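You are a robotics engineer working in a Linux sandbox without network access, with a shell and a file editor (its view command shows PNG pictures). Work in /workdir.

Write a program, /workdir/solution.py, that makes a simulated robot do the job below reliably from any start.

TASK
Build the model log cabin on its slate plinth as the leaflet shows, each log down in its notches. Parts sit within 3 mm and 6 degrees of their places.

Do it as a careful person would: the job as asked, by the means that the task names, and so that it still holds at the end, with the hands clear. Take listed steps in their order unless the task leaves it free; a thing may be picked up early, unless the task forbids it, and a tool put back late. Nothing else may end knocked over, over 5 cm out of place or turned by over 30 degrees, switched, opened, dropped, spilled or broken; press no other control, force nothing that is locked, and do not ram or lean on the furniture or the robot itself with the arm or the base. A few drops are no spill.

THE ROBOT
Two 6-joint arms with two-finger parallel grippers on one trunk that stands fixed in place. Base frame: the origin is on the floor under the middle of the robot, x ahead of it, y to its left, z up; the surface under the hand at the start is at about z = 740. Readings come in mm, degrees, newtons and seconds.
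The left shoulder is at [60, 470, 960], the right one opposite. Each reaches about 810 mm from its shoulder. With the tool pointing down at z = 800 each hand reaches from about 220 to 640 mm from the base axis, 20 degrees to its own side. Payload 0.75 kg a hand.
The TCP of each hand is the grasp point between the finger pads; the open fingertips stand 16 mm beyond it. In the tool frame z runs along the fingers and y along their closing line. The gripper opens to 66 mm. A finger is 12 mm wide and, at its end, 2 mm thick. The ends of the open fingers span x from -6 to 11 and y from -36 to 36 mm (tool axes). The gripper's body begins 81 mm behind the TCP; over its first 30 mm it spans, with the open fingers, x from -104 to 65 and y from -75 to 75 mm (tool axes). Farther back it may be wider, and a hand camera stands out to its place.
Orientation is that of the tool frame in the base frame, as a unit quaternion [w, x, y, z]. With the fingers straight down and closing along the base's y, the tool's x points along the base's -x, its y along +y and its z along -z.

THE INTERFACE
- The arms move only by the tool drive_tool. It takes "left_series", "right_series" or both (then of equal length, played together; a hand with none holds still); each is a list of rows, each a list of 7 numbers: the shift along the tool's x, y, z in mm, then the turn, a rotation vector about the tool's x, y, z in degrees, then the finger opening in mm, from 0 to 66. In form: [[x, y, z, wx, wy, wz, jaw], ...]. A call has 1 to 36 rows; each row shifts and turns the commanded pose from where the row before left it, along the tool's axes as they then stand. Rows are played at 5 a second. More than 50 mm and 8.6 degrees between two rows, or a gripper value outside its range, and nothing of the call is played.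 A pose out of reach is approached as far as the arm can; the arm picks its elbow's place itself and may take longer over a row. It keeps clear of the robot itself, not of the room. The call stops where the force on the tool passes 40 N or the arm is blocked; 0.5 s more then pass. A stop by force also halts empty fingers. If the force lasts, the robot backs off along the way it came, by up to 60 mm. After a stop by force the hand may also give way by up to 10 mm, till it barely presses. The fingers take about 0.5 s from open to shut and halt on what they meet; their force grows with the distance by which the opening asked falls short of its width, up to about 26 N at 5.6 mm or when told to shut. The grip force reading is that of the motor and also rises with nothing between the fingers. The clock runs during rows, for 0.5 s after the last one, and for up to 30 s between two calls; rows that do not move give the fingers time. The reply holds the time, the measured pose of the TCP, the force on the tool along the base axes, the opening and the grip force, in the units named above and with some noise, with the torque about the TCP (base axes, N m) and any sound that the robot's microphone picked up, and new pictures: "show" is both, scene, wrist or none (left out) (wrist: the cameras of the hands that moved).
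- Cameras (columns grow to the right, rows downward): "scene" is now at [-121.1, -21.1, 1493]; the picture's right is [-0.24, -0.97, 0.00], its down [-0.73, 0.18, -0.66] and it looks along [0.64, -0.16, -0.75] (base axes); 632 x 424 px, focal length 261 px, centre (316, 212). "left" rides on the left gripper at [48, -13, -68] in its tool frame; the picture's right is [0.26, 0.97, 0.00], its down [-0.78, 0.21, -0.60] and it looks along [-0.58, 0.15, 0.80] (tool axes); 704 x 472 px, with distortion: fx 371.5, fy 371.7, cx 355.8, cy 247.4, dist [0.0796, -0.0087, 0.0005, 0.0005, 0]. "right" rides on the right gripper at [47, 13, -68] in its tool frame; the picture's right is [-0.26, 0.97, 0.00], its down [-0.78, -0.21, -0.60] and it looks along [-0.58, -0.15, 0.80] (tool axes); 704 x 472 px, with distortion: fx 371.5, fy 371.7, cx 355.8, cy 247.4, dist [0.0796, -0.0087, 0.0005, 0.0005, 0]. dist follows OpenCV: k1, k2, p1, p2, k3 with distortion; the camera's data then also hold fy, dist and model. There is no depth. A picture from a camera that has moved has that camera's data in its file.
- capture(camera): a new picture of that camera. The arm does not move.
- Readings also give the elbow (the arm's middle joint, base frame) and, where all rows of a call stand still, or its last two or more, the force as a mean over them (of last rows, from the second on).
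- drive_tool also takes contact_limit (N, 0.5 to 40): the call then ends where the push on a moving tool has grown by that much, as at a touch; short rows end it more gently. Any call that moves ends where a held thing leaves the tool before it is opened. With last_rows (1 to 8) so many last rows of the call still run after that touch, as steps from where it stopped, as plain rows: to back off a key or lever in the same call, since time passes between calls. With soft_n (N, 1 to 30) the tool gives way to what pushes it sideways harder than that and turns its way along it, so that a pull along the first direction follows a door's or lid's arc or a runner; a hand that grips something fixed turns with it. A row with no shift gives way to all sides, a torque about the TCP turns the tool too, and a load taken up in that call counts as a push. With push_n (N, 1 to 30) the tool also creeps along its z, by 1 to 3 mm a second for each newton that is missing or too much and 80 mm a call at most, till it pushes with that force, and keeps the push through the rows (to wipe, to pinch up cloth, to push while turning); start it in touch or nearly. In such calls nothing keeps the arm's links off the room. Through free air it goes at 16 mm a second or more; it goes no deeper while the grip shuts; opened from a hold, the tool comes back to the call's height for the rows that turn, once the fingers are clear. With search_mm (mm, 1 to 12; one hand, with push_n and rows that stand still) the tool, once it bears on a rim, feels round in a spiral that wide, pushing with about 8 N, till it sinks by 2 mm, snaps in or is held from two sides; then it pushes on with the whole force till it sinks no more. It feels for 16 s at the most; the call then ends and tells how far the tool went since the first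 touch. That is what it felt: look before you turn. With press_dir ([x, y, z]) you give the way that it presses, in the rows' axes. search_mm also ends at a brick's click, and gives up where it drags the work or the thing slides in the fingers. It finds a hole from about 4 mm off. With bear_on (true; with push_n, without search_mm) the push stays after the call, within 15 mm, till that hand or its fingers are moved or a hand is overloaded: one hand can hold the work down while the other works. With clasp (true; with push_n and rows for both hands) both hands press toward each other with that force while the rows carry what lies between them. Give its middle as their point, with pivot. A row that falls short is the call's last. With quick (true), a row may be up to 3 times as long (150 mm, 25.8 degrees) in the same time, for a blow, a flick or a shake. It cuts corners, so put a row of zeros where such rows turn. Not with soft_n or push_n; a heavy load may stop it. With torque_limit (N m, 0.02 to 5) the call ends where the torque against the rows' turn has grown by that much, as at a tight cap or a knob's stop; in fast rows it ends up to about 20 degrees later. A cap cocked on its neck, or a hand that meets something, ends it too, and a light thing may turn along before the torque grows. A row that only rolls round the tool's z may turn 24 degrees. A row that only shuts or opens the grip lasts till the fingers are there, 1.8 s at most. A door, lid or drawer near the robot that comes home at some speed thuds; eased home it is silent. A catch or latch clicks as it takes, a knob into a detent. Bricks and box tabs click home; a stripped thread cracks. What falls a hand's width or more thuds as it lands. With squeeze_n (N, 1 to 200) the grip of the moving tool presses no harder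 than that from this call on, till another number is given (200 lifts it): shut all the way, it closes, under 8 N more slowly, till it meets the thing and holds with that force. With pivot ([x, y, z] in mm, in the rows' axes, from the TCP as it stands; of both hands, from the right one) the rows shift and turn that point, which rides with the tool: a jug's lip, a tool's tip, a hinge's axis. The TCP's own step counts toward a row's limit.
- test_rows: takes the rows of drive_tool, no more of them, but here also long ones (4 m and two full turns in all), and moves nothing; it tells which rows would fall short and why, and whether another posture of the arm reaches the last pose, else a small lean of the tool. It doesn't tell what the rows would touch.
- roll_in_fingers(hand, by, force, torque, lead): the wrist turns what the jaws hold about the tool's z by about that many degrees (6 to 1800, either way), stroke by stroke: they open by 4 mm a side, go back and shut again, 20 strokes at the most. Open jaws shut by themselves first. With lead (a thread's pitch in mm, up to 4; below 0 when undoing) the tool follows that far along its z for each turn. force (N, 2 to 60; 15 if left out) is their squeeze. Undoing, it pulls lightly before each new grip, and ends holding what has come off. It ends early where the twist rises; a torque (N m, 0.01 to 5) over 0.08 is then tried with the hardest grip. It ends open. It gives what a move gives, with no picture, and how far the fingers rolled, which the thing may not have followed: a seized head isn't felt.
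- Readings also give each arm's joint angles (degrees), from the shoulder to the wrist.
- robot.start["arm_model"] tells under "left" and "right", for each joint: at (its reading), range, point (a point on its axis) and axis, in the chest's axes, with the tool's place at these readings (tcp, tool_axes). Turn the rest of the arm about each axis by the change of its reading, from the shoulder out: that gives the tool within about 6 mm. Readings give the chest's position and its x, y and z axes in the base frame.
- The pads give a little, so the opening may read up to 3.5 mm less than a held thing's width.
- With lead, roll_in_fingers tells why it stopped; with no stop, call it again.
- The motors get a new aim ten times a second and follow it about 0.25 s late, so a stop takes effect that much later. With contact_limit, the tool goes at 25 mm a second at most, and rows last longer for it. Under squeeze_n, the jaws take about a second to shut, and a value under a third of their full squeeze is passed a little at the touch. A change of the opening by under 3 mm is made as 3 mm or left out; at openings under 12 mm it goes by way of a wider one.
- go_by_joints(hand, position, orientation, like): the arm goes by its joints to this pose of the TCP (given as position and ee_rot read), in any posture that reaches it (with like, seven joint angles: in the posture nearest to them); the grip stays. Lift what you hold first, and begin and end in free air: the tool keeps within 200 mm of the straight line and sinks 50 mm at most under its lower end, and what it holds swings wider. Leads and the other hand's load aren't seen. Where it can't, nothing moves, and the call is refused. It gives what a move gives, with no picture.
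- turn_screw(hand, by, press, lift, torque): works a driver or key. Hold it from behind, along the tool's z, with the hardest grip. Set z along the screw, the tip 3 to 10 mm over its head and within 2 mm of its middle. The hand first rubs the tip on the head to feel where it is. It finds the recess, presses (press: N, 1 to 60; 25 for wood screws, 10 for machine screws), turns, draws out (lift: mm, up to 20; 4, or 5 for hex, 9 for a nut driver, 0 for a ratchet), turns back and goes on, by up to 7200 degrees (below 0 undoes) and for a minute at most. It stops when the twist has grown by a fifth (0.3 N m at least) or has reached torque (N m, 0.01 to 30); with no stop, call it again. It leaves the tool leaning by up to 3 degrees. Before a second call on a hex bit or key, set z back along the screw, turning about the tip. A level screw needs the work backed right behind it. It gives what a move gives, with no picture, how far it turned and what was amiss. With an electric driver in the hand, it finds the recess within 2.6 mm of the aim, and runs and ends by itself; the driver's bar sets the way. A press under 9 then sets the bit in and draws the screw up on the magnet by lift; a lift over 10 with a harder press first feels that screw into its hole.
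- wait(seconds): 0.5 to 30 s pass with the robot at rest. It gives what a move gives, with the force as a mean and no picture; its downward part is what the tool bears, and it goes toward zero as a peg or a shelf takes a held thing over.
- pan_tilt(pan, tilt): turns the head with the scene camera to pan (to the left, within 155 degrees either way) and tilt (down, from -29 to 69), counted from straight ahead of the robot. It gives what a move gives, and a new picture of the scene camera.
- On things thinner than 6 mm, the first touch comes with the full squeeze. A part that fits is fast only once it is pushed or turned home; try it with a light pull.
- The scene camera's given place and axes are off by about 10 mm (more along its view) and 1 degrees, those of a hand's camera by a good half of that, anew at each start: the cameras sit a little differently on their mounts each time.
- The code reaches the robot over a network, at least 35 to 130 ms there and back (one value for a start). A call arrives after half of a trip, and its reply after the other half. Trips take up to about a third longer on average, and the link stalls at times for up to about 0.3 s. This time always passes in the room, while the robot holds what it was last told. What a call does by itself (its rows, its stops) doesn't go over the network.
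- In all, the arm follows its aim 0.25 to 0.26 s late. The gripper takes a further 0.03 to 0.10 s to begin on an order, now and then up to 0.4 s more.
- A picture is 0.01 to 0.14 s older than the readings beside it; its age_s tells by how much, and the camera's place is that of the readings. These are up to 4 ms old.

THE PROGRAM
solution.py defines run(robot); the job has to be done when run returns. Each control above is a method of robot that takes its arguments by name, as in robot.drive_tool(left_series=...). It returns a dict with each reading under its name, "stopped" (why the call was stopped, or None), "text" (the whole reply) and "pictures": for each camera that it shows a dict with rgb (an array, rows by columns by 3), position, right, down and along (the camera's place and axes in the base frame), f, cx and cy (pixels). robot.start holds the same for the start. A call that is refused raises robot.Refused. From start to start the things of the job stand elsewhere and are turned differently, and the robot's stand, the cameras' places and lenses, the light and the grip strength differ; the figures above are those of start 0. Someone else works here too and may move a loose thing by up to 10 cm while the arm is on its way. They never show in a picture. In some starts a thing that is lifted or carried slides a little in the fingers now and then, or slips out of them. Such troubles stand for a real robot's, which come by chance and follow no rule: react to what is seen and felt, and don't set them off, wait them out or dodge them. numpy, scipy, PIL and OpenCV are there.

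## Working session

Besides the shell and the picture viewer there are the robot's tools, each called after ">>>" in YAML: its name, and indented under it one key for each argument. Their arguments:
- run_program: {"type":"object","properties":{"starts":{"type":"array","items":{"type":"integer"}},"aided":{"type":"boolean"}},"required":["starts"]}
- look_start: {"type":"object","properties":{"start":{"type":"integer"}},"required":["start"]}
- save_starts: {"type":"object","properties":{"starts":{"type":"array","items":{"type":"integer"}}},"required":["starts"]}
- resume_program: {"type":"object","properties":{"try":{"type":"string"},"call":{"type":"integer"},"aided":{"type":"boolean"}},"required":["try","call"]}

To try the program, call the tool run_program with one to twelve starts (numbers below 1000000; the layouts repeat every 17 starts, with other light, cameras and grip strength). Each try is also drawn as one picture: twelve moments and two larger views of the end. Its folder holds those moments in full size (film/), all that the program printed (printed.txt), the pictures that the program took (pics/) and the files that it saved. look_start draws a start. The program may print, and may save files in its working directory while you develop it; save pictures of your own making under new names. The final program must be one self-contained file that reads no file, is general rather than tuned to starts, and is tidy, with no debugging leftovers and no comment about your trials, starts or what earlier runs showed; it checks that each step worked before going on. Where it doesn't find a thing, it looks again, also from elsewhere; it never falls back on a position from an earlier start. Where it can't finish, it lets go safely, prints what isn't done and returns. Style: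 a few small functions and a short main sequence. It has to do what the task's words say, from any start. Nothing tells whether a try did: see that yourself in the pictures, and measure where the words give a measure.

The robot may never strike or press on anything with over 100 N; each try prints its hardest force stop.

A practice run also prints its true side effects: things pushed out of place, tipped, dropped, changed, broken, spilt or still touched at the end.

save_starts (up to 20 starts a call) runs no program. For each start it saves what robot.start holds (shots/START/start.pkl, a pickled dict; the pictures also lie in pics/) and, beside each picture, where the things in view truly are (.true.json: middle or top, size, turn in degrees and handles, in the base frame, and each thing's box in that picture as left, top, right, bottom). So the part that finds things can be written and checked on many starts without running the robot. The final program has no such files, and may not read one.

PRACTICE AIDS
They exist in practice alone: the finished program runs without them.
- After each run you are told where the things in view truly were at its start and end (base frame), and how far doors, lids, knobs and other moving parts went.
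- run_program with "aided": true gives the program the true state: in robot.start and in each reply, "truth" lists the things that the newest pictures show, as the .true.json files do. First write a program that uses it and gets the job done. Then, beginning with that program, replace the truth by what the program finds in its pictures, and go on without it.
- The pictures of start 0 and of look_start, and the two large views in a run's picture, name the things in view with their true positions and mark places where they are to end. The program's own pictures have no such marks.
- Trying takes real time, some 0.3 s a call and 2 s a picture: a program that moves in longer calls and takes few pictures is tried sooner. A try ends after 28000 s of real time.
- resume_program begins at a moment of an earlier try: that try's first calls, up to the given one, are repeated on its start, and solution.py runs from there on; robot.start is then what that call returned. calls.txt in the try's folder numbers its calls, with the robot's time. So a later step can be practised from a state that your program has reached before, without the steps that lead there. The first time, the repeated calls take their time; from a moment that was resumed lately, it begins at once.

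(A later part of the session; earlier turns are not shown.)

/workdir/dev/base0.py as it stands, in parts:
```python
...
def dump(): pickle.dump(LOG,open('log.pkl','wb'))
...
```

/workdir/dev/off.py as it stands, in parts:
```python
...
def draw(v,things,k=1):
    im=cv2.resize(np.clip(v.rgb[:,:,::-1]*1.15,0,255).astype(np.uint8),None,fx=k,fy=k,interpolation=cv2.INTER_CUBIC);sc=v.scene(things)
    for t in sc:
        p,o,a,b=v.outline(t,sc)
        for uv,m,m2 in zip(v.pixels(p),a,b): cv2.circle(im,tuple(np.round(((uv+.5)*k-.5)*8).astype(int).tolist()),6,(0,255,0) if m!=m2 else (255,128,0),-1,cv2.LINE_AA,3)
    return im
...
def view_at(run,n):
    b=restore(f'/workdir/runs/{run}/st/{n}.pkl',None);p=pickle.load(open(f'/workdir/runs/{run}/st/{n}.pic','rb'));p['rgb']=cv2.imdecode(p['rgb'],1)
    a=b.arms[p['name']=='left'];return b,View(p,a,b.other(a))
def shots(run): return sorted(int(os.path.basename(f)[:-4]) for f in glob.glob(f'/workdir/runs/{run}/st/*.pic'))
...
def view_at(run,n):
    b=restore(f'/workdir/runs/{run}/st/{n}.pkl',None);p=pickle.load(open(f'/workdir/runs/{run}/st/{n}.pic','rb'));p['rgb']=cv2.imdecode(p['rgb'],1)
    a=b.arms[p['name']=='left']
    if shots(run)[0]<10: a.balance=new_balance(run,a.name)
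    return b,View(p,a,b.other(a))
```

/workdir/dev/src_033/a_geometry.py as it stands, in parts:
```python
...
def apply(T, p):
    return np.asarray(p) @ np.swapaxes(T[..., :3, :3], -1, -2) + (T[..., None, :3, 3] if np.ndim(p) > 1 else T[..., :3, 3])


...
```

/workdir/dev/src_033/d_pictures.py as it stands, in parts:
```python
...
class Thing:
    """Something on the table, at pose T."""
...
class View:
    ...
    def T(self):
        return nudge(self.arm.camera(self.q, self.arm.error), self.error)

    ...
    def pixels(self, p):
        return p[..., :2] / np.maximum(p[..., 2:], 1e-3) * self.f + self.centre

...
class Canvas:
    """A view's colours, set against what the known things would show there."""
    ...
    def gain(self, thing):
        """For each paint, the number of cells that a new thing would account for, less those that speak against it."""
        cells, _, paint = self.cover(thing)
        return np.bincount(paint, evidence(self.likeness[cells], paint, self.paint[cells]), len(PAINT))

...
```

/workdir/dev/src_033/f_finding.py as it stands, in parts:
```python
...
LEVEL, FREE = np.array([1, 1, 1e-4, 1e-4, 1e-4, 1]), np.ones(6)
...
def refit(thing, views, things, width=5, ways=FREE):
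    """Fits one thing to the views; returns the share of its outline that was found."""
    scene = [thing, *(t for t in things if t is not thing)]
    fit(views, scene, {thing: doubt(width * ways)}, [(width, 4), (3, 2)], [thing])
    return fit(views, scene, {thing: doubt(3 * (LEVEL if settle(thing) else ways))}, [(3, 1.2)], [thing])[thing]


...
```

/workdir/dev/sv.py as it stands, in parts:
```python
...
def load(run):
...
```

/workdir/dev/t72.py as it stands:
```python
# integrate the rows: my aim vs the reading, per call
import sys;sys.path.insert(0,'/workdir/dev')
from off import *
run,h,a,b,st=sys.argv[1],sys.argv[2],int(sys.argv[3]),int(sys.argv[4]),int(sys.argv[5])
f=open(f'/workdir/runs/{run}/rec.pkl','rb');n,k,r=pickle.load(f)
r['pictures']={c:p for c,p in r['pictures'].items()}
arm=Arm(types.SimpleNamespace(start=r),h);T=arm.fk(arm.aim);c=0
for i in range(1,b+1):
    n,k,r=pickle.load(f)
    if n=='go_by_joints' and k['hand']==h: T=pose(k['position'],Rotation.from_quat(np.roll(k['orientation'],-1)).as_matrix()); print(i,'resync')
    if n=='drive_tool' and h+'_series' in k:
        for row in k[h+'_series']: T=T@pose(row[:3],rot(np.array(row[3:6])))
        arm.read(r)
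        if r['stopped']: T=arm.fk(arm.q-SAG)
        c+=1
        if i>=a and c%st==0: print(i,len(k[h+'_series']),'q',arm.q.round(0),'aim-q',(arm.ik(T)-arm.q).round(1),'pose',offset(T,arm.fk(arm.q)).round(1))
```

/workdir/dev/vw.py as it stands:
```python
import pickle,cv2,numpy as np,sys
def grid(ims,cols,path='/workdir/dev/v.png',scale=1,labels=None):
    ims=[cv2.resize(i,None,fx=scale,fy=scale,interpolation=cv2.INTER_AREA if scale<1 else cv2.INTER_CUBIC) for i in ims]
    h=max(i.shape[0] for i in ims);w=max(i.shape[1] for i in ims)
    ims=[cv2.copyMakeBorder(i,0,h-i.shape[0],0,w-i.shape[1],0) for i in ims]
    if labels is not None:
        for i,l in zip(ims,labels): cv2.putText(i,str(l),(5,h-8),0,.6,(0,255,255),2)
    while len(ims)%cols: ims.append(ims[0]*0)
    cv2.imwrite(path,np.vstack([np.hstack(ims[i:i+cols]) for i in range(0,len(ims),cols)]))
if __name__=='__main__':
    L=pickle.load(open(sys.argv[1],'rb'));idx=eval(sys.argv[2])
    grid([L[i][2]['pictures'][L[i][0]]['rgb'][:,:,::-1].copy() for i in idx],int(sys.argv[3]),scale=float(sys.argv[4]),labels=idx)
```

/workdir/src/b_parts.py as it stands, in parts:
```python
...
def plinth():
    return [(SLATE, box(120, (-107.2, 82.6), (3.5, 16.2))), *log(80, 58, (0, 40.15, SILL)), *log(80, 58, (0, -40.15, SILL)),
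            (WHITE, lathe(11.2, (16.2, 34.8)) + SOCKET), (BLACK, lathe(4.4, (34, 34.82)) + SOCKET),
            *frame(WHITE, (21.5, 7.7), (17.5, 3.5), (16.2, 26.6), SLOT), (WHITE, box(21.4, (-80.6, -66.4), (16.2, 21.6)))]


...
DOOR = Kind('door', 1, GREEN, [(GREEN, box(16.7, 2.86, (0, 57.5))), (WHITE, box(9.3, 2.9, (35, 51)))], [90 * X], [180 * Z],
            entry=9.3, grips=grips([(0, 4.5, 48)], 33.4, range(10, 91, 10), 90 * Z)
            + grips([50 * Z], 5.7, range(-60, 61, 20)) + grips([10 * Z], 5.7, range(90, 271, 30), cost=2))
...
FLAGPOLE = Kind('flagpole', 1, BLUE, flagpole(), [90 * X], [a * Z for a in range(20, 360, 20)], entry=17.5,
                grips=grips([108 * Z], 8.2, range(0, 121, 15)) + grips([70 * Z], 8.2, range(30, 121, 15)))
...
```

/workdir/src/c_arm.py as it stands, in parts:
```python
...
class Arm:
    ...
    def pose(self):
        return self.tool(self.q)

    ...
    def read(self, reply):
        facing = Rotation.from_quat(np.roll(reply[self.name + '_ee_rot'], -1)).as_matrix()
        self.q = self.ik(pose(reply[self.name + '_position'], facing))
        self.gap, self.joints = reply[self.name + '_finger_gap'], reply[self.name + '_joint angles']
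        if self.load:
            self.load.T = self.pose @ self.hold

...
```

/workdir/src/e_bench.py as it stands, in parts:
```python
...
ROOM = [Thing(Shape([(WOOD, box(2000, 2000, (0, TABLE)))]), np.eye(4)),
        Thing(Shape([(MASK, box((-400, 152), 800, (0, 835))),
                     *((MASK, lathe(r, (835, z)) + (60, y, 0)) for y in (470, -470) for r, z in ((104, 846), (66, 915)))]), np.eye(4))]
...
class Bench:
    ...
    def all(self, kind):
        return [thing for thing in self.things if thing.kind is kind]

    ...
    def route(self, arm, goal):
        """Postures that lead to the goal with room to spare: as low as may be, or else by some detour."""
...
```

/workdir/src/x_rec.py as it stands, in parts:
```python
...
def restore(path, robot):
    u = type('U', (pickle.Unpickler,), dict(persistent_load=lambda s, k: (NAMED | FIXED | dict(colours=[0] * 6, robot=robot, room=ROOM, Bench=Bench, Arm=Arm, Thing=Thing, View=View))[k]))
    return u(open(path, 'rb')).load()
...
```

View /workdir/dev/v.png

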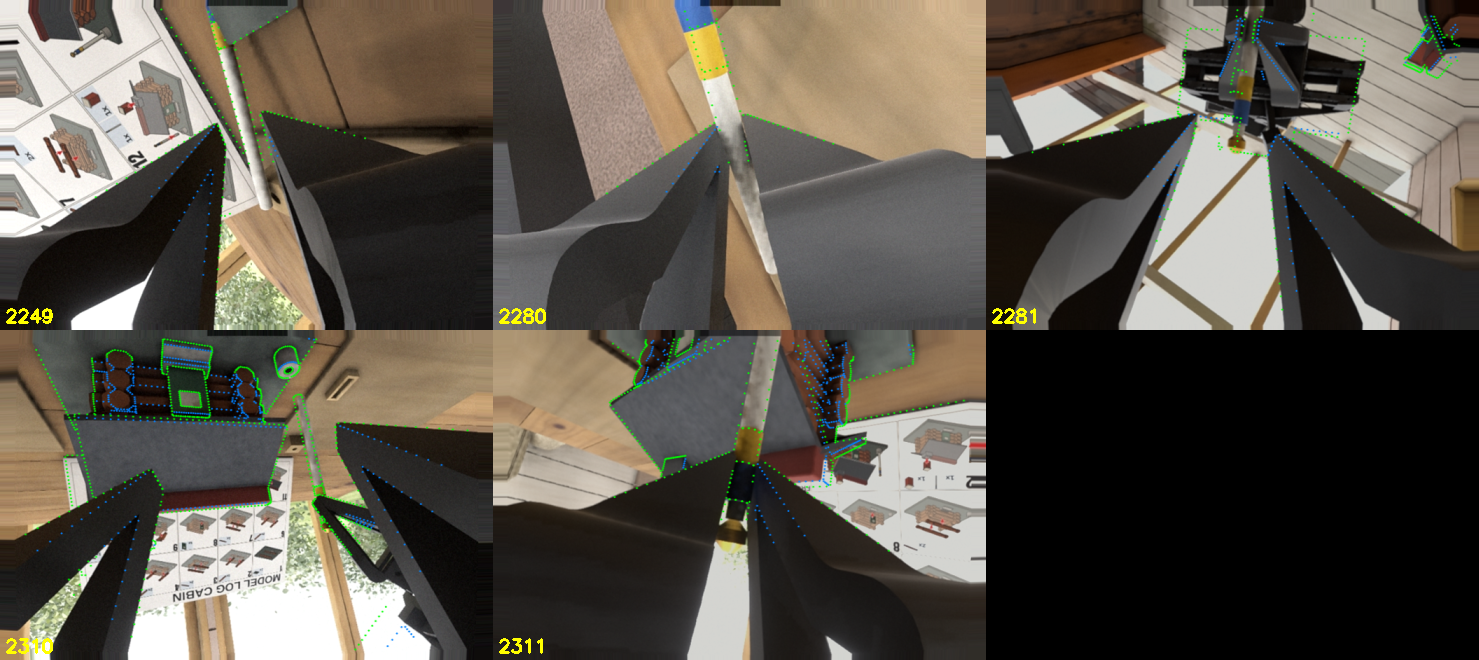

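```bash
cd /workdir/dev; export OMP_NUM_THREADS=1 OPENBLAS_NUM_THREADS=1
F="creep\|slack\|explain\|sides\|resync\|left_\|right_\|chest\|head"; grep "STEP 18" -A150 ../runs/035_start72/out.txt | grep -v "$F" | cut -c1-150 | awk '!/sink/ || NR%3==0' | head -30; cat > t77.py <<'E'
import sys,re;sys.path.insert(0,'/workdir/dev')
from off import *
ims=[]
for run,kind in (('035_start75',DOOR),('035_start77',DOOR),('035_start64',FLAGPOLE)):
    c=max(int(f.split('_')[-1][:-4]) for f in glob.glob(f'/workdir/runs/{run}/bench_*.pkl'));B=restore(f'/workdir/runs/{run}/bench_{c}.pkl',None);p=B.all(kind)[0]
    print(run,c,p.middle,p.T[2,:3],inv(B.plinth.T)[:3]@np.r_[p.middle,1])
    V=[view_at(run,n)[1] for n in shots(run) if c-70<n<c]
    def sc(v):
        x=apply(inv(v.T),p.middle);return (abs(x[0])<.5*x[2] and -.55*x[2]<x[1]<0)/x[2]
    v=max(V,key=sc);u=v.pixels(apply(inv(v.T),p.middle)).astype(int)*2;im=cv2.copyMakeBorder(draw(v,B.things,2),200,200,220,220,0);ims.append(im[u[1]:u[1]+400,u[0]:u[0]+440])
grid(ims,3)
E
python t77.py
```

```text
STEP 18 flagpole call 1731 time 2401.2 cpu 209 05:47:26
plan right flagpole [512.03  10.23 749.3 ] cost 2.4 grip 19 jaw 24 [49.05 62.87 46.06 -7.55 40.27 11.42] [ 0.38  0.32 -0.87] cant 0
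  seen 0.66 [-0.37 -0.6  -0.   -0.   -0.    1.41] call 1735
  gap 6.9 8.2
DROPPING flagpole
  seating 0.5 direct 0.5 onward inf
  watch [-45.22  26.88  86.38 -38.44  43.18  69.96] [-26.76 231.54 -90.46]
  cabin 0.61 [1.18 1.14 0.16 0.26 0.03 0.52] [13.67 10.89  1.3   0.34 -0.61 -2.07]
  hold 0.21 0.24 [-16.66  -0.12   6.26  -1.   -11.54   0.22] call 1766
TROUBLE the flagpole does not show in the hand call 1766 
STEP 18 flagpole call 1772 time 2452.2 cpu 213 05:48:57
  seating 0.5 direct 0.5 onward inf
  watch [-45.94  29.18  84.24 -38.29  42.89  69.27] [ -17.13  238.74 -113.47]
  cabin 0.61 [ 1.3   2.81  0.07  0.51 -0.11  0.24] [15.45 11.9   1.18  0.31 -0.56 -2.48]
  hold 0.28 0.44 [ 2.34  0.12  1.58 -0.1   0.11  0.01] call 1777
  aim: vs nominal [ 2.22  0.12  1.65 -0.1   0.08  0.01] seat [0. 0. 0. 0. 0. 0.] part [-0.65 -1.91 47.22 -0.45  0.11  0.15] rise 47.3
    sink 1.4 -> 42.2 owed 1.4 caught 0 [-1.58 -0.37  0.   -0.1   0.31  0.09] [0. 0.] [-0.7, 0.7, 14.7]
    sink 1.4 -> 41.8 owed 5.2 caught 0 [-1.41 -0.97  0.   -0.24  0.33  0.17] [0. 0.] [-0.2, -1.2, 19.4]
    sink 0.9 -> 41.4 owed 8.5 caught 0 [-0.85 -1.52  0.   -0.13  0.2  -0.27] [0. 0.] [0.5, -1.2, 22.5]
    sink 1.4 -> 39.1 owed 0.7 caught 2 [ 0.79 -0.46  0.   -0.23 -0.03  0.07] [-0.33 -0.11] [0.4, -0.1, 21.6]
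    sink 1.4 -> 29.2 owed 0.0 caught 2 [ 2.92  0.36  0.    0.   -0.39  0.03] [-0.33 -0.11] [1.0, 2.9, 17.0]
    sink 1.4 -> 25.0 owed 0.0 caught 2 [ 0.51 -0.65  0.    0.07  0.11 -0.07] [-0.33 -0.11] [0.2, 1.3, 18.3]
    sink 1.4 -> 22.0 owed 0.0 caught 2 [ 0.41 -0.54  0.   -0.02  0.27 -0.08] [-0.33 -0.11] [1.5, 2.7, 16.8]
    sink 1.4 -> 13.3 owed 0.0 caught 2 [ 1.99  1.21  0.    0.32 -0.09 -0.09] [-1.99 -1.21] [-0.2, 2.7, 12.5]
    sink 1.4 -> 9.3 owed 0.0 caught 2 [ 1.71  0.88  0.    0.26 -0.07  0.14] [-1.99 -1.21] [1.3, 1.8, 13.9]
    sink 1.0 -> 8.0 owed 2.5 caught 2 [0.84 0.73 0.   0.06 0.22 0.09] [-1.99 -1.21] [1.0, 2.2, 14.4]
    sink 1.4 -> 4.6 owed 0.0 caught 3 [ 1.97  0.63  0.    0.05 -0.03  0.09] [-1.99 -1.21] [-0.4, 1.0, 15.7]
  SUNK 1.0 caught 3 [ 1.55  1.4   0.    0.21 -0.02  0.38]
  cabin 0.59 [ 1.58  1.76  0.56  0.36 -0.17  0.36] [13.68 11.36  0.88  0.29 -0.69 -2.2 ]
  hold 0.43 0.43 [-0.68  0.17  3.13  0.57  0.33 -0.14] call 1817
035_start75 1374 [316.73   3.61 754.71] [-0.25  0.93 -0.27] [-44.81 161.64  14.65]
035_start77 1295 [369.79 -21.18 757.96] [-0.09  0.98 -0.16] [-218.7   -23.87   18.01]
035_start64 1990 [549.84 -52.6  744.73] [ 0.  1. -0.] [-173.44  132.25    4.73]
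```

View /workdir/dev/v.png

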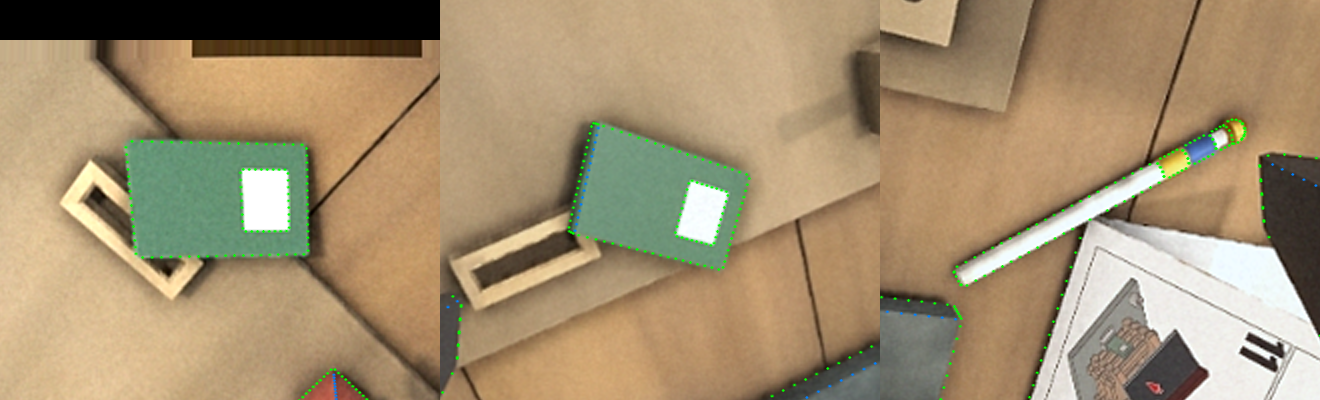

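```bash
cd /workdir/dev; export OMP_NUM_THREADS=1 OPENBLAS_NUM_THREADS=1
cat > t78.py <<'E'
import glob,re,collections,numpy as np
np.set_printoptions(suppress=True,linewidth=200,precision=2)
D=collections.defaultdict(list)
for d in sorted(glob.glob('/workdir/runs/03[2345]_*')):
    if d[-7:] in('start67','start72','start23'): continue
    kind=''
    for l in open(d+'/out.txt'):
        w=l.split();v=[np.array(x.split(),float) for x in re.findall(r'\[([-\d. ]+)\]',l)] if w and w[0] in('cabin','hold','seen') else 0
        if l.startswith('STEP'): kind=w[2]
        if l.startswith('  cabin'): D['cabin'].append(float(w[1]));D['-side'].append(-np.linalg.norm(v[1][:3]));D['-own'].append(-np.linalg.norm(v[0][:3]))
        if l.startswith('  hold'): D[('pass ' if len(v)>1 else 'hold ')+kind].append(float(w[2]));D['-slide'].append(-np.linalg.norm(v[0][:3]));D['-turn'].append(-np.linalg.norm(v[0][3:]))
        if l.startswith('  seen'): D['seen '+kind].append(float(w[1]))
        if l.startswith('plan'): D['-plan'].append(-float(re.search(r'cost (\S+)',l)[1]))
        if l.startswith('  route'): D['route'].append(float(w[4]))
for k in sorted(D): print(k,len(D[k]),'med %.2f'%np.median(D[k]),np.sort([x for x in D[k] if not k.startswith('seen') or x>.15])[:9])
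E
python t78.py
```

```text
-own 1251 med -0.46 [-1.86 -1.8  -1.67 -1.6  -1.58 -1.56 -1.42 -1.36 -1.35]
-plan 662 med -2.10 [-39.5 -38.9 -33.3 -31.7 -26.5 -26.2 -26.1 -20.9 -17.3]
-side 1251 med -1.12 [-5.78 -5.48 -5.13 -4.91 -4.88 -4.69 -4.65 -4.65 -4.65]
-slide 1360 med -0.60 [-10.76  -9.87  -7.88  -6.83  -6.29  -6.    -5.87  -5.8   -5.7 ]
-turn 1360 med -0.32 [-11.93  -9.51  -6.02  -5.43  -4.47  -4.46  -4.41  -4.05  -3.29]
cabin 1251 med 0.78 [0.59 0.59 0.6  0.6  0.61 0.61 0.61 0.61 0.61]
hold chimney 66 med 0.73 [0.65 0.66 0.67 0.67 0.67 0.68 0.69 0.69 0.7 ]
hold door 62 med 0.60 [0.38 0.4  0.46 0.47 0.47 0.48 0.49 0.49 0.5 ]
hold flagpole 67 med 0.68 [0.38 0.54 0.55 0.56 0.57 0.57 0.6  0.6  0.61]
hold gable 128 med 0.70 [0.48 0.48 0.56 0.61 0.61 0.61 0.62 0.62 0.63]
hold long 466 med 0.70 [0.49 0.5  0.51 0.52 0.53 0.53 0.55 0.56 0.56]
hold roof 64 med 0.67 [0.58 0.59 0.59 0.6  0.6  0.61 0.62 0.63 0.64]
hold short 398 med 0.73 [0.56 0.57 0.59 0.59 0.6  0.6  0.61 0.62 0.63]
pass chimney 2 med 0.61 [0.59 0.63]
pass door 3 med 0.62 [0.48 0.62 0.67]
pass flagpole 2 med 0.53 [0.52 0.54]
pass long 102 med 0.60 [0.43 0.45 0.46 0.46 0.47 0.47 0.48 0.48 0.48]
route 62 med 7.70 [-4.2 -1.5 -1.2 -0.7  0.4  3.4  3.5  3.7  3.7]
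seen chimney 37 med 0.79 [0.59 0.66 0.75 0.75 0.75 0.75 0.77 0.77 0.77]
seen door 36 med 0.63 [0.32 0.43 0.51 0.51 0.52 0.55 0.55 0.56 0.58]
seen flagpole 40 med 0.70 [0.44 0.59 0.64 0.66 0.66 0.68 0.68 0.69 0.69]
seen gable 66 med 0.76 [0.47 0.5  0.58 0.59 0.59 0.6  0.61 0.61 0.62]
seen long 241 med 0.79 [0.63 0.64 0.66 0.67 0.69 0.69 0.69 0.69 0.71]
seen roof 34 med 0.78 [0.71 0.72 0.73 0.74 0.75 0.75 0.75 0.75 0.76]
seen short 208 med 0.80 [0.77 0.78 0.78 0.78 0.78 0.78 0.78 0.78 0.79]
```

```bash
cd /workdir/dev; export OMP_NUM_THREADS=1 OPENBLAS_NUM_THREADS=1; grep -B42 "^STOPPED" ../runs/035_start67/out.txt | grep -v "explain\|sides\|resync" | cut -c1-130 | tail -22; grep -A20 "^STOPPED" ../runs/035_start67/out.txt | grep "right_\(pos\|wrist\|joint\|finger\)"; python t72.py 035_start67 right 1170 1183 1 | grep -v resync | cut -c1-150; grep -h INSPECT ../runs/03[345]_*/out.txt | sed 's/ log//' | awk '{print $5}' | sort -n | head -40 | tr '\n' ' '
```

```text
  aim: vs nominal [-23.68  -0.26  -6.77  -0.97 -18.29   0.25] seat [ 0.03 -0.26  0.   -0.    0.    0.84] part [-0.77  0.13  1.57 -
    slack [-0. -1. -0.] [ 0.31 -1.33  0.12 -0.14 -0.48  0.32] [ 494.53 -238.24  824.6 ]
    slack [-0. -1. -0.] [ 0.31 -1.57  0.12 -0.15 -0.5   0.33] [ 494.53 -238.24  824.8 ]
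    slack [-0. -1. -0.] [ 0.33 -1.83  0.15 -0.07 -0.19  0.12] [ 495.74 -237.85  824.81]
    slack [-0. -1. -0.] [ 0.34 -2.07  0.14 -0.07 -0.2   0.14] [ 495.74 -237.95  825.  ]
    slack [-0. -1. -0.] [ 0.33 -2.36  0.19 -0.05 -0.45  0.15] [ 495.23 -238.34  825.1 ]
    slack [-0. -1. -0.] [ 0.3  -2.21 -0.08  0.   -0.01  0.16] [ 496.04 -237.65  827.3 ]
    creep 3.0 -> 0.9 owed 0.0 [-0.35  0.4   0.    0.04  0.5   0.18]
    creep 18.0 -> 15.3 owed 0.0 [1.52 1.63 0.   0.31 0.02 0.5 ]
    creep 15.3 -> 0.0 owed 0.0 [-0.15 -0.21  0.   -0.25  0.4  -0.17]
TROUBLE the long log does not go in call 1127 
    slack [0. 1. 0.] [ 0.09 -0.49  0.12 -0.39  0.05  0.36] [ 312.9  -406.71  816.31]
    slack [0. 1. 0.] [ 0.14 -0.26 -0.    0.14  0.08 -0.12] [ 312.97 -407.93  816.1 ]
    slack [0. 1. 0.] [ 0.15 -0.17 -0.07  0.15  0.19 -0.02] [ 312.37 -408.13  815.11]
    creep 14.4 -> 27.0 owed 0.0 [-1.16 -0.07  0.   -0.08  0.07 -0.07]
    creep 9.4 -> 17.9 owed 0.0 [-0.69  0.51  0.    0.03  0.04  0.24]
    creep 8.0 -> 9.1 owed 0.0 [-0.44  0.56  0.    0.07  0.06  0.33]
    creep 8.0 -> 1.2 owed 0.0 [-0.11  0.67  0.    0.15 -0.15  0.07]
    creep 7.4 -> 15.0 owed 0.0 [-0.17 -0.87  0.   -0.18  0.04 -0.38]
    creep 5.3 -> 11.6 owed 0.0 [-0.35 -0.57  0.   -0.14  0.3  -0.24]
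    creep 4.1 -> 10.9 owed 3.4 [-0.53 -0.21  0.    0.09  0.42 -0.34]
STOPPED time: 1450.3
right_position: [316.3, -405.2, 765.7]
right_wrist_force: [-0.9, 1.2, 4.1]
right_finger_gap: 17.4
right_joint angles: [29.1, 15.9, 0.0, 142.4, -46.6, 28.0, -46.8]
1170 1 q [  8.  52.  77. -11.  67. -17.] aim-q [-0.   0.4 -0.8 -0.1 -0.2  0.4] pose [ 4.4  0.1 -1.  -0.1 -0.6 -0.3]
1171 1 q [  8.  52.  77. -11.  67. -17.] aim-q [-0.   0.9 -0.8 -0.1 -0.6  0.5] pose [ 4.5  0.2 -4.5 -0.  -0.6 -0.3]
1172 2 q [  8.  52.  77. -11.  68. -17.] aim-q [ 0.   0.8 -0.7  0.2 -0.9  0.4] pose [ 4.6  1.5 -5.1  0.2 -0.8 -0.4]
1173 1 q [  8.  52.  77. -11.  67. -17.] aim-q [ 0.1 -1.3 -0.5  0.  -0.2  0.1] pose [ 7.9  1.8 11.2  0.3 -2.  -0. ]
1174 1 q [  8.  52.  77. -11.  67. -17.] aim-q [ 0.  -1.6 -0.5  0.  -0.2  0.1] pose [ 8.8  1.7 13.1  0.3 -2.2 -0. ]
1175 1 q [  8.  52.  77. -11.  67. -17.] aim-q [ 0.1 -1.9 -0.5 -0.1  0.   0.1] pose [ 8.9  1.6 15.4  0.2 -2.3  0.1]
1176 1 q [  8.  52.  77. -11.  67. -17.] aim-q [ 0.  -2.1 -0.4 -0.1 -0.2  0.1] pose [ 9.9  1.3 16.4  0.3 -2.7  0.1]
1177 1 q [  8.  52.  77. -11.  66. -17.] aim-q [ 0.  -1.7 -0.4 -0.1  0.2  0. ] pose [ 7.8  1.  14.7  0.2 -2.   0. ]
1178 2 q [  8.  52.  77. -11.  69. -17.] aim-q [ 0.2 -1.8 -0.9 -0.2  0.2 -0.1] pose [10.7  2.5 16.6  0.3 -2.5  0.4]
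1179 1 q [  8.  52.  76. -11.  69. -17.] aim-q [ 0.3 -2.  -0.7  0.  -0.1 -0.3] pose [10.3  3.5 16.8  0.5 -2.6  0.6]
1180 3 q [  8.  51.  74. -10.  73. -17.] aim-q [ 0.3 -2.  -0.7  0.2 -0.1 -0.6] pose [ 9.8  4.1 17.4  0.8 -2.7  0.7]
1181 2 q [  9.  50.  73. -10.  75. -18.] aim-q [ 0.3 -1.9 -0.9  0.   0.2 -0.2] pose [ 9.3  3.8 18.   0.5 -2.6  0.4]
1182 2 q [  9.  50.  72. -10.  75. -18.] aim-q [ 0.3 -2.  -0.6 -0.  -0.2 -0.2] pose [ 8.5  3.3 16.7  0.5 -2.6  0.5]
0.30 0.33 0.34 0.34 0.34 0.35 0.35 0.36 0.40 0.40 0.40 0.41 0.41 0.42 0.42 0.43 0.43 0.48 0.49 0.49 0.62 0.71 0.72 0.72 0.72 0.73 0.73 0.74 0.74 0.74 0.74 0.74 0.74 0.74 0.74 0.74 0.74 0.74 0.74 0.74 
```

```bash
cd /workdir/dev; export OMP_NUM_THREADS=1 OPENBLAS_NUM_THREADS=1; cat > t79.py <<'E'
import sys,re;sys.path.insert(0,'/workdir/dev')
from off import *
S.P=lambda *a:0
R=[]
for d in sorted(glob.glob('/workdir/runs/03[2345]_*'))[int(sys.argv[1])::2]:
    run=os.path.basename(d);L=open(d+'/out.txt').read()
    for m in re.finditer(r'plan \w+ \w+ log \[(.*?)\].*\n(?:  route.*\n)*  sides.*\n  seen (\S+) .*call (\d+)\n    (?:slack|creep)',L):
        n=int(m[3]);b,v=view_at(run,n);p=min(b.loose,key=lambda t:norm(t.T[:3,3]-np.array(m[1].split(),float)));refit(p,[v],b.things,8,LEVEL)
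        c=Canvas(v,[t for t in b.things if t is not p]+ROOM[1:]);xs=np.arange(-105,106,15)
        R.append((run,n,np.array([c.gain(Thing(p.kind,p.T@pose(x*X))).sum() for x in xs])))
pickle.dump(R,open(f'/tmp/t79_{sys.argv[1]}.pkl','wb'))
E
python t79.py 0 & python t79.py 1; wait; python - <<'E'
import pickle,numpy as np
R=pickle.load(open('/tmp/t79_0.pkl','rb'))+pickle.load(open('/tmp/t79_1.pkl','rb'));G=np.array([r[2] for r in R]);print(G.shape,np.median(G[:,7]))
for w in (1,2):
    e=np.maximum(G[:,7-w],G[:,7+w])-G[:,7];o=np.argsort(-e)[:6];print('step',15*w,'true:',[(R[i][0][4:],R[i][1],int(e[i])) for i in o],np.median(e))
    for k in (2,3,5,6,8,9,11,12):
        e=np.maximum(G[:,k-w],G[:,k+w])-G[:,k];print('  off',15*(k-7),np.percentile(e,[1,5,20,50]).round(),'caught %.2f'%(e>15).mean())
E
```

```text
(473, 15) 833.0
step 15 true: [('start67', 818, 72), ('start29', 788, -6), ('start27', 952, -6), ('start63', 569, -6), ('start23', 255, -6), ('start48', 1021, -6)] -57.0
  off -75 [ 30.  44.  91. 139.] caught 1.00
  off -60 [ 19.  44.  95. 132.] caught 0.99
  off -30 [ 9. 19. 45. 83.] caught 0.98
  off -15 [13. 20. 44. 66.] caught 0.96
  off 15 [12. 18. 38. 63.] caught 0.97
  off 30 [ 6. 18. 35. 74.] caught 0.97
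  off 60 [ 18.  26.  51. 119.] caught 0.99
  off 75 [ 27.  34.  63. 134.] caught 1.00
step 30 true: [('start67', 818, 133), ('start156', 855, -15), ('start23', 388, -19), ('start57', 224, -20), ('start40', 307, -20), ('start59', 792, -21)] -132.0
  off -75 [ 46.  97. 188. 273.] caught 1.00
  off -60 [ 34.  79. 187. 260.] caught 1.00
  off -30 [ 33.  41.  93. 152.] caught 1.00
  off -15 [-74. -29.  -9.   4.] caught 0.16
  off 15 [-103.  -62.  -13.   -4.] caught 0.09
  off 30 [ 25.  43.  79. 142.] caught 1.00
  off 60 [ 32.  47. 103. 225.] caught 1.00
  off 75 [ 46.  60. 113. 257.] caught 1.00
```

```bash
cd /workdir && ls && ls src dev | head -150 && wc -l src/*.py && cat src/build.py && cat src/ed.py
```

```text
dev
pics
runs
shots
solution.py
src
start0
dev:
X_left.pkl
X_right.pkl
ba.py
ba0.pkl
ba1.pkl
base0.py
c13.pkl
core.py
dv.py
exp2.py
exp3.py
fake.py
ikfit.py
js.py
jt.py
lag_left.npy
lag_right.npy
m0.png
m1.png
m2.png
mem.log
mon.sh
off.py
score.py
shapes0.py
shapes1.py
src_025
src_027
src_032
src_033
surv.py
sv.py
svs
t1.py
t10.py
t11.py
t12.py
t13.py
t14.py
t15.py
t16.py
t17.py
t18.py
t19.py
t2.py
t20.py
t21.py
t22.py
t23.py
t24.py
t25.py
t26.py
t27.py
t28.py
t29.py
t3.py
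t30.py
t31.py
t32.py
t33.py
t34.py
t35.py
t36.py
t37.py
t38.py
t39.py
t4.py
t40.py
t41.py
t42.py
t43.py
t44.py
t45.py
t46.py
t47.py
t48.py
t49.py
t5.py
t50.py
t51.py
t52.py
t53.py
t54.py
t55.py
t56.py
t57.py
t58.py
t59.py
t6.py
t60.py
t61.py
t62.py
t63.py
t64.py
t7.py
t70.py
t71.py
t72.py
t73.py
t74.py
t75.py
t76.py
t77.py
t78.py
t79.py
t8.py
t9.py
tr.py
v.png
v1.png
vw.py

src:
a_geometry.py
b_parts.py
build.py
c_arm.py
d_pictures.py
e_bench.py
ed.py
f_finding.py
g_planning.py
h_skills.py
i_main.py
x_arm0.py
x_drop.py
x_exp4.py
x_exp5.py
x_exp6.py
x_exp7.py
x_exp8.py
x_exp9.py
x_fix16.py
x_low.py
x_near.py
x_rec.py
x_survey.py
    59 src/a_geometry.py
   211 src/b_parts.py
    16 src/build.py
   189 src/c_arm.py
   317 src/d_pictures.py
   141 src/e_bench.py
     5 src/ed.py
   238 src/f_finding.py
   102 src/g_planning.py
   224 src/h_skills.py
   150 src/i_main.py
    64 src/x_arm0.py
    12 src/x_drop.py
    34 src/x_exp4.py
    17 src/x_exp5.py
     9 src/x_exp6.py
    21 src/x_exp7.py
    33 src/x_exp8.py
     5 src/x_exp9.py
     9 src/x_fix16.py
     8 src/x_low.py
    10 src/x_near.py
    48 src/x_rec.py
     6 src/x_survey.py
  1928 total
"""build.py [final | extra files...]: concatenates the sources; lines ending in ## are dev-only."""
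import sys,glob,os
os.chdir(os.path.dirname(os.path.abspath(__file__)))
s=''.join(open(f).read() for f in sorted(glob.glob('[a-w]_*.py')))
if sys.argv[1:]==['final']:
    s=''.join(l for l in s.splitlines(True) if not l.rstrip().endswith('##'))
elif sys.argv[1:2]==['resume']:
    s+=open('x_rec.py').read()+'''
def run(robot):
    Rec.n = %s
    bench = restore('/workdir/runs/%s/bench_%s.pkl', Rec(robot)); bench.troubles = []; [a.read(robot.start) for a in bench.arms]
    assemble(bench)
'''%(sys.argv[3],sys.argv[2],sys.argv[3])+''.join(open(f).read() for f in sys.argv[4:])
else:
    s+=''.join(open(f).read() for f in ['x_rec.py']+sys.argv[1:])
compile(s,'solution.py','exec');open('../solution.py','w').write(s);print(s.count('\n'),'lines')
import os;os.chdir('/workdir/src')
def sub(f,a,b,n=1):
    s=open(f).read();assert s.count(a)>=1,(f,a);open(f,'w').write(s.replace(a,b) if n==0 else s.replace(a,b,n))
def cut(f,a,b,new):
    s=open(f).read();i=s.index(a);j=s.index(b,i) if b else len(s);open(f,'w').write(s[:i]+new+s[j:])
```

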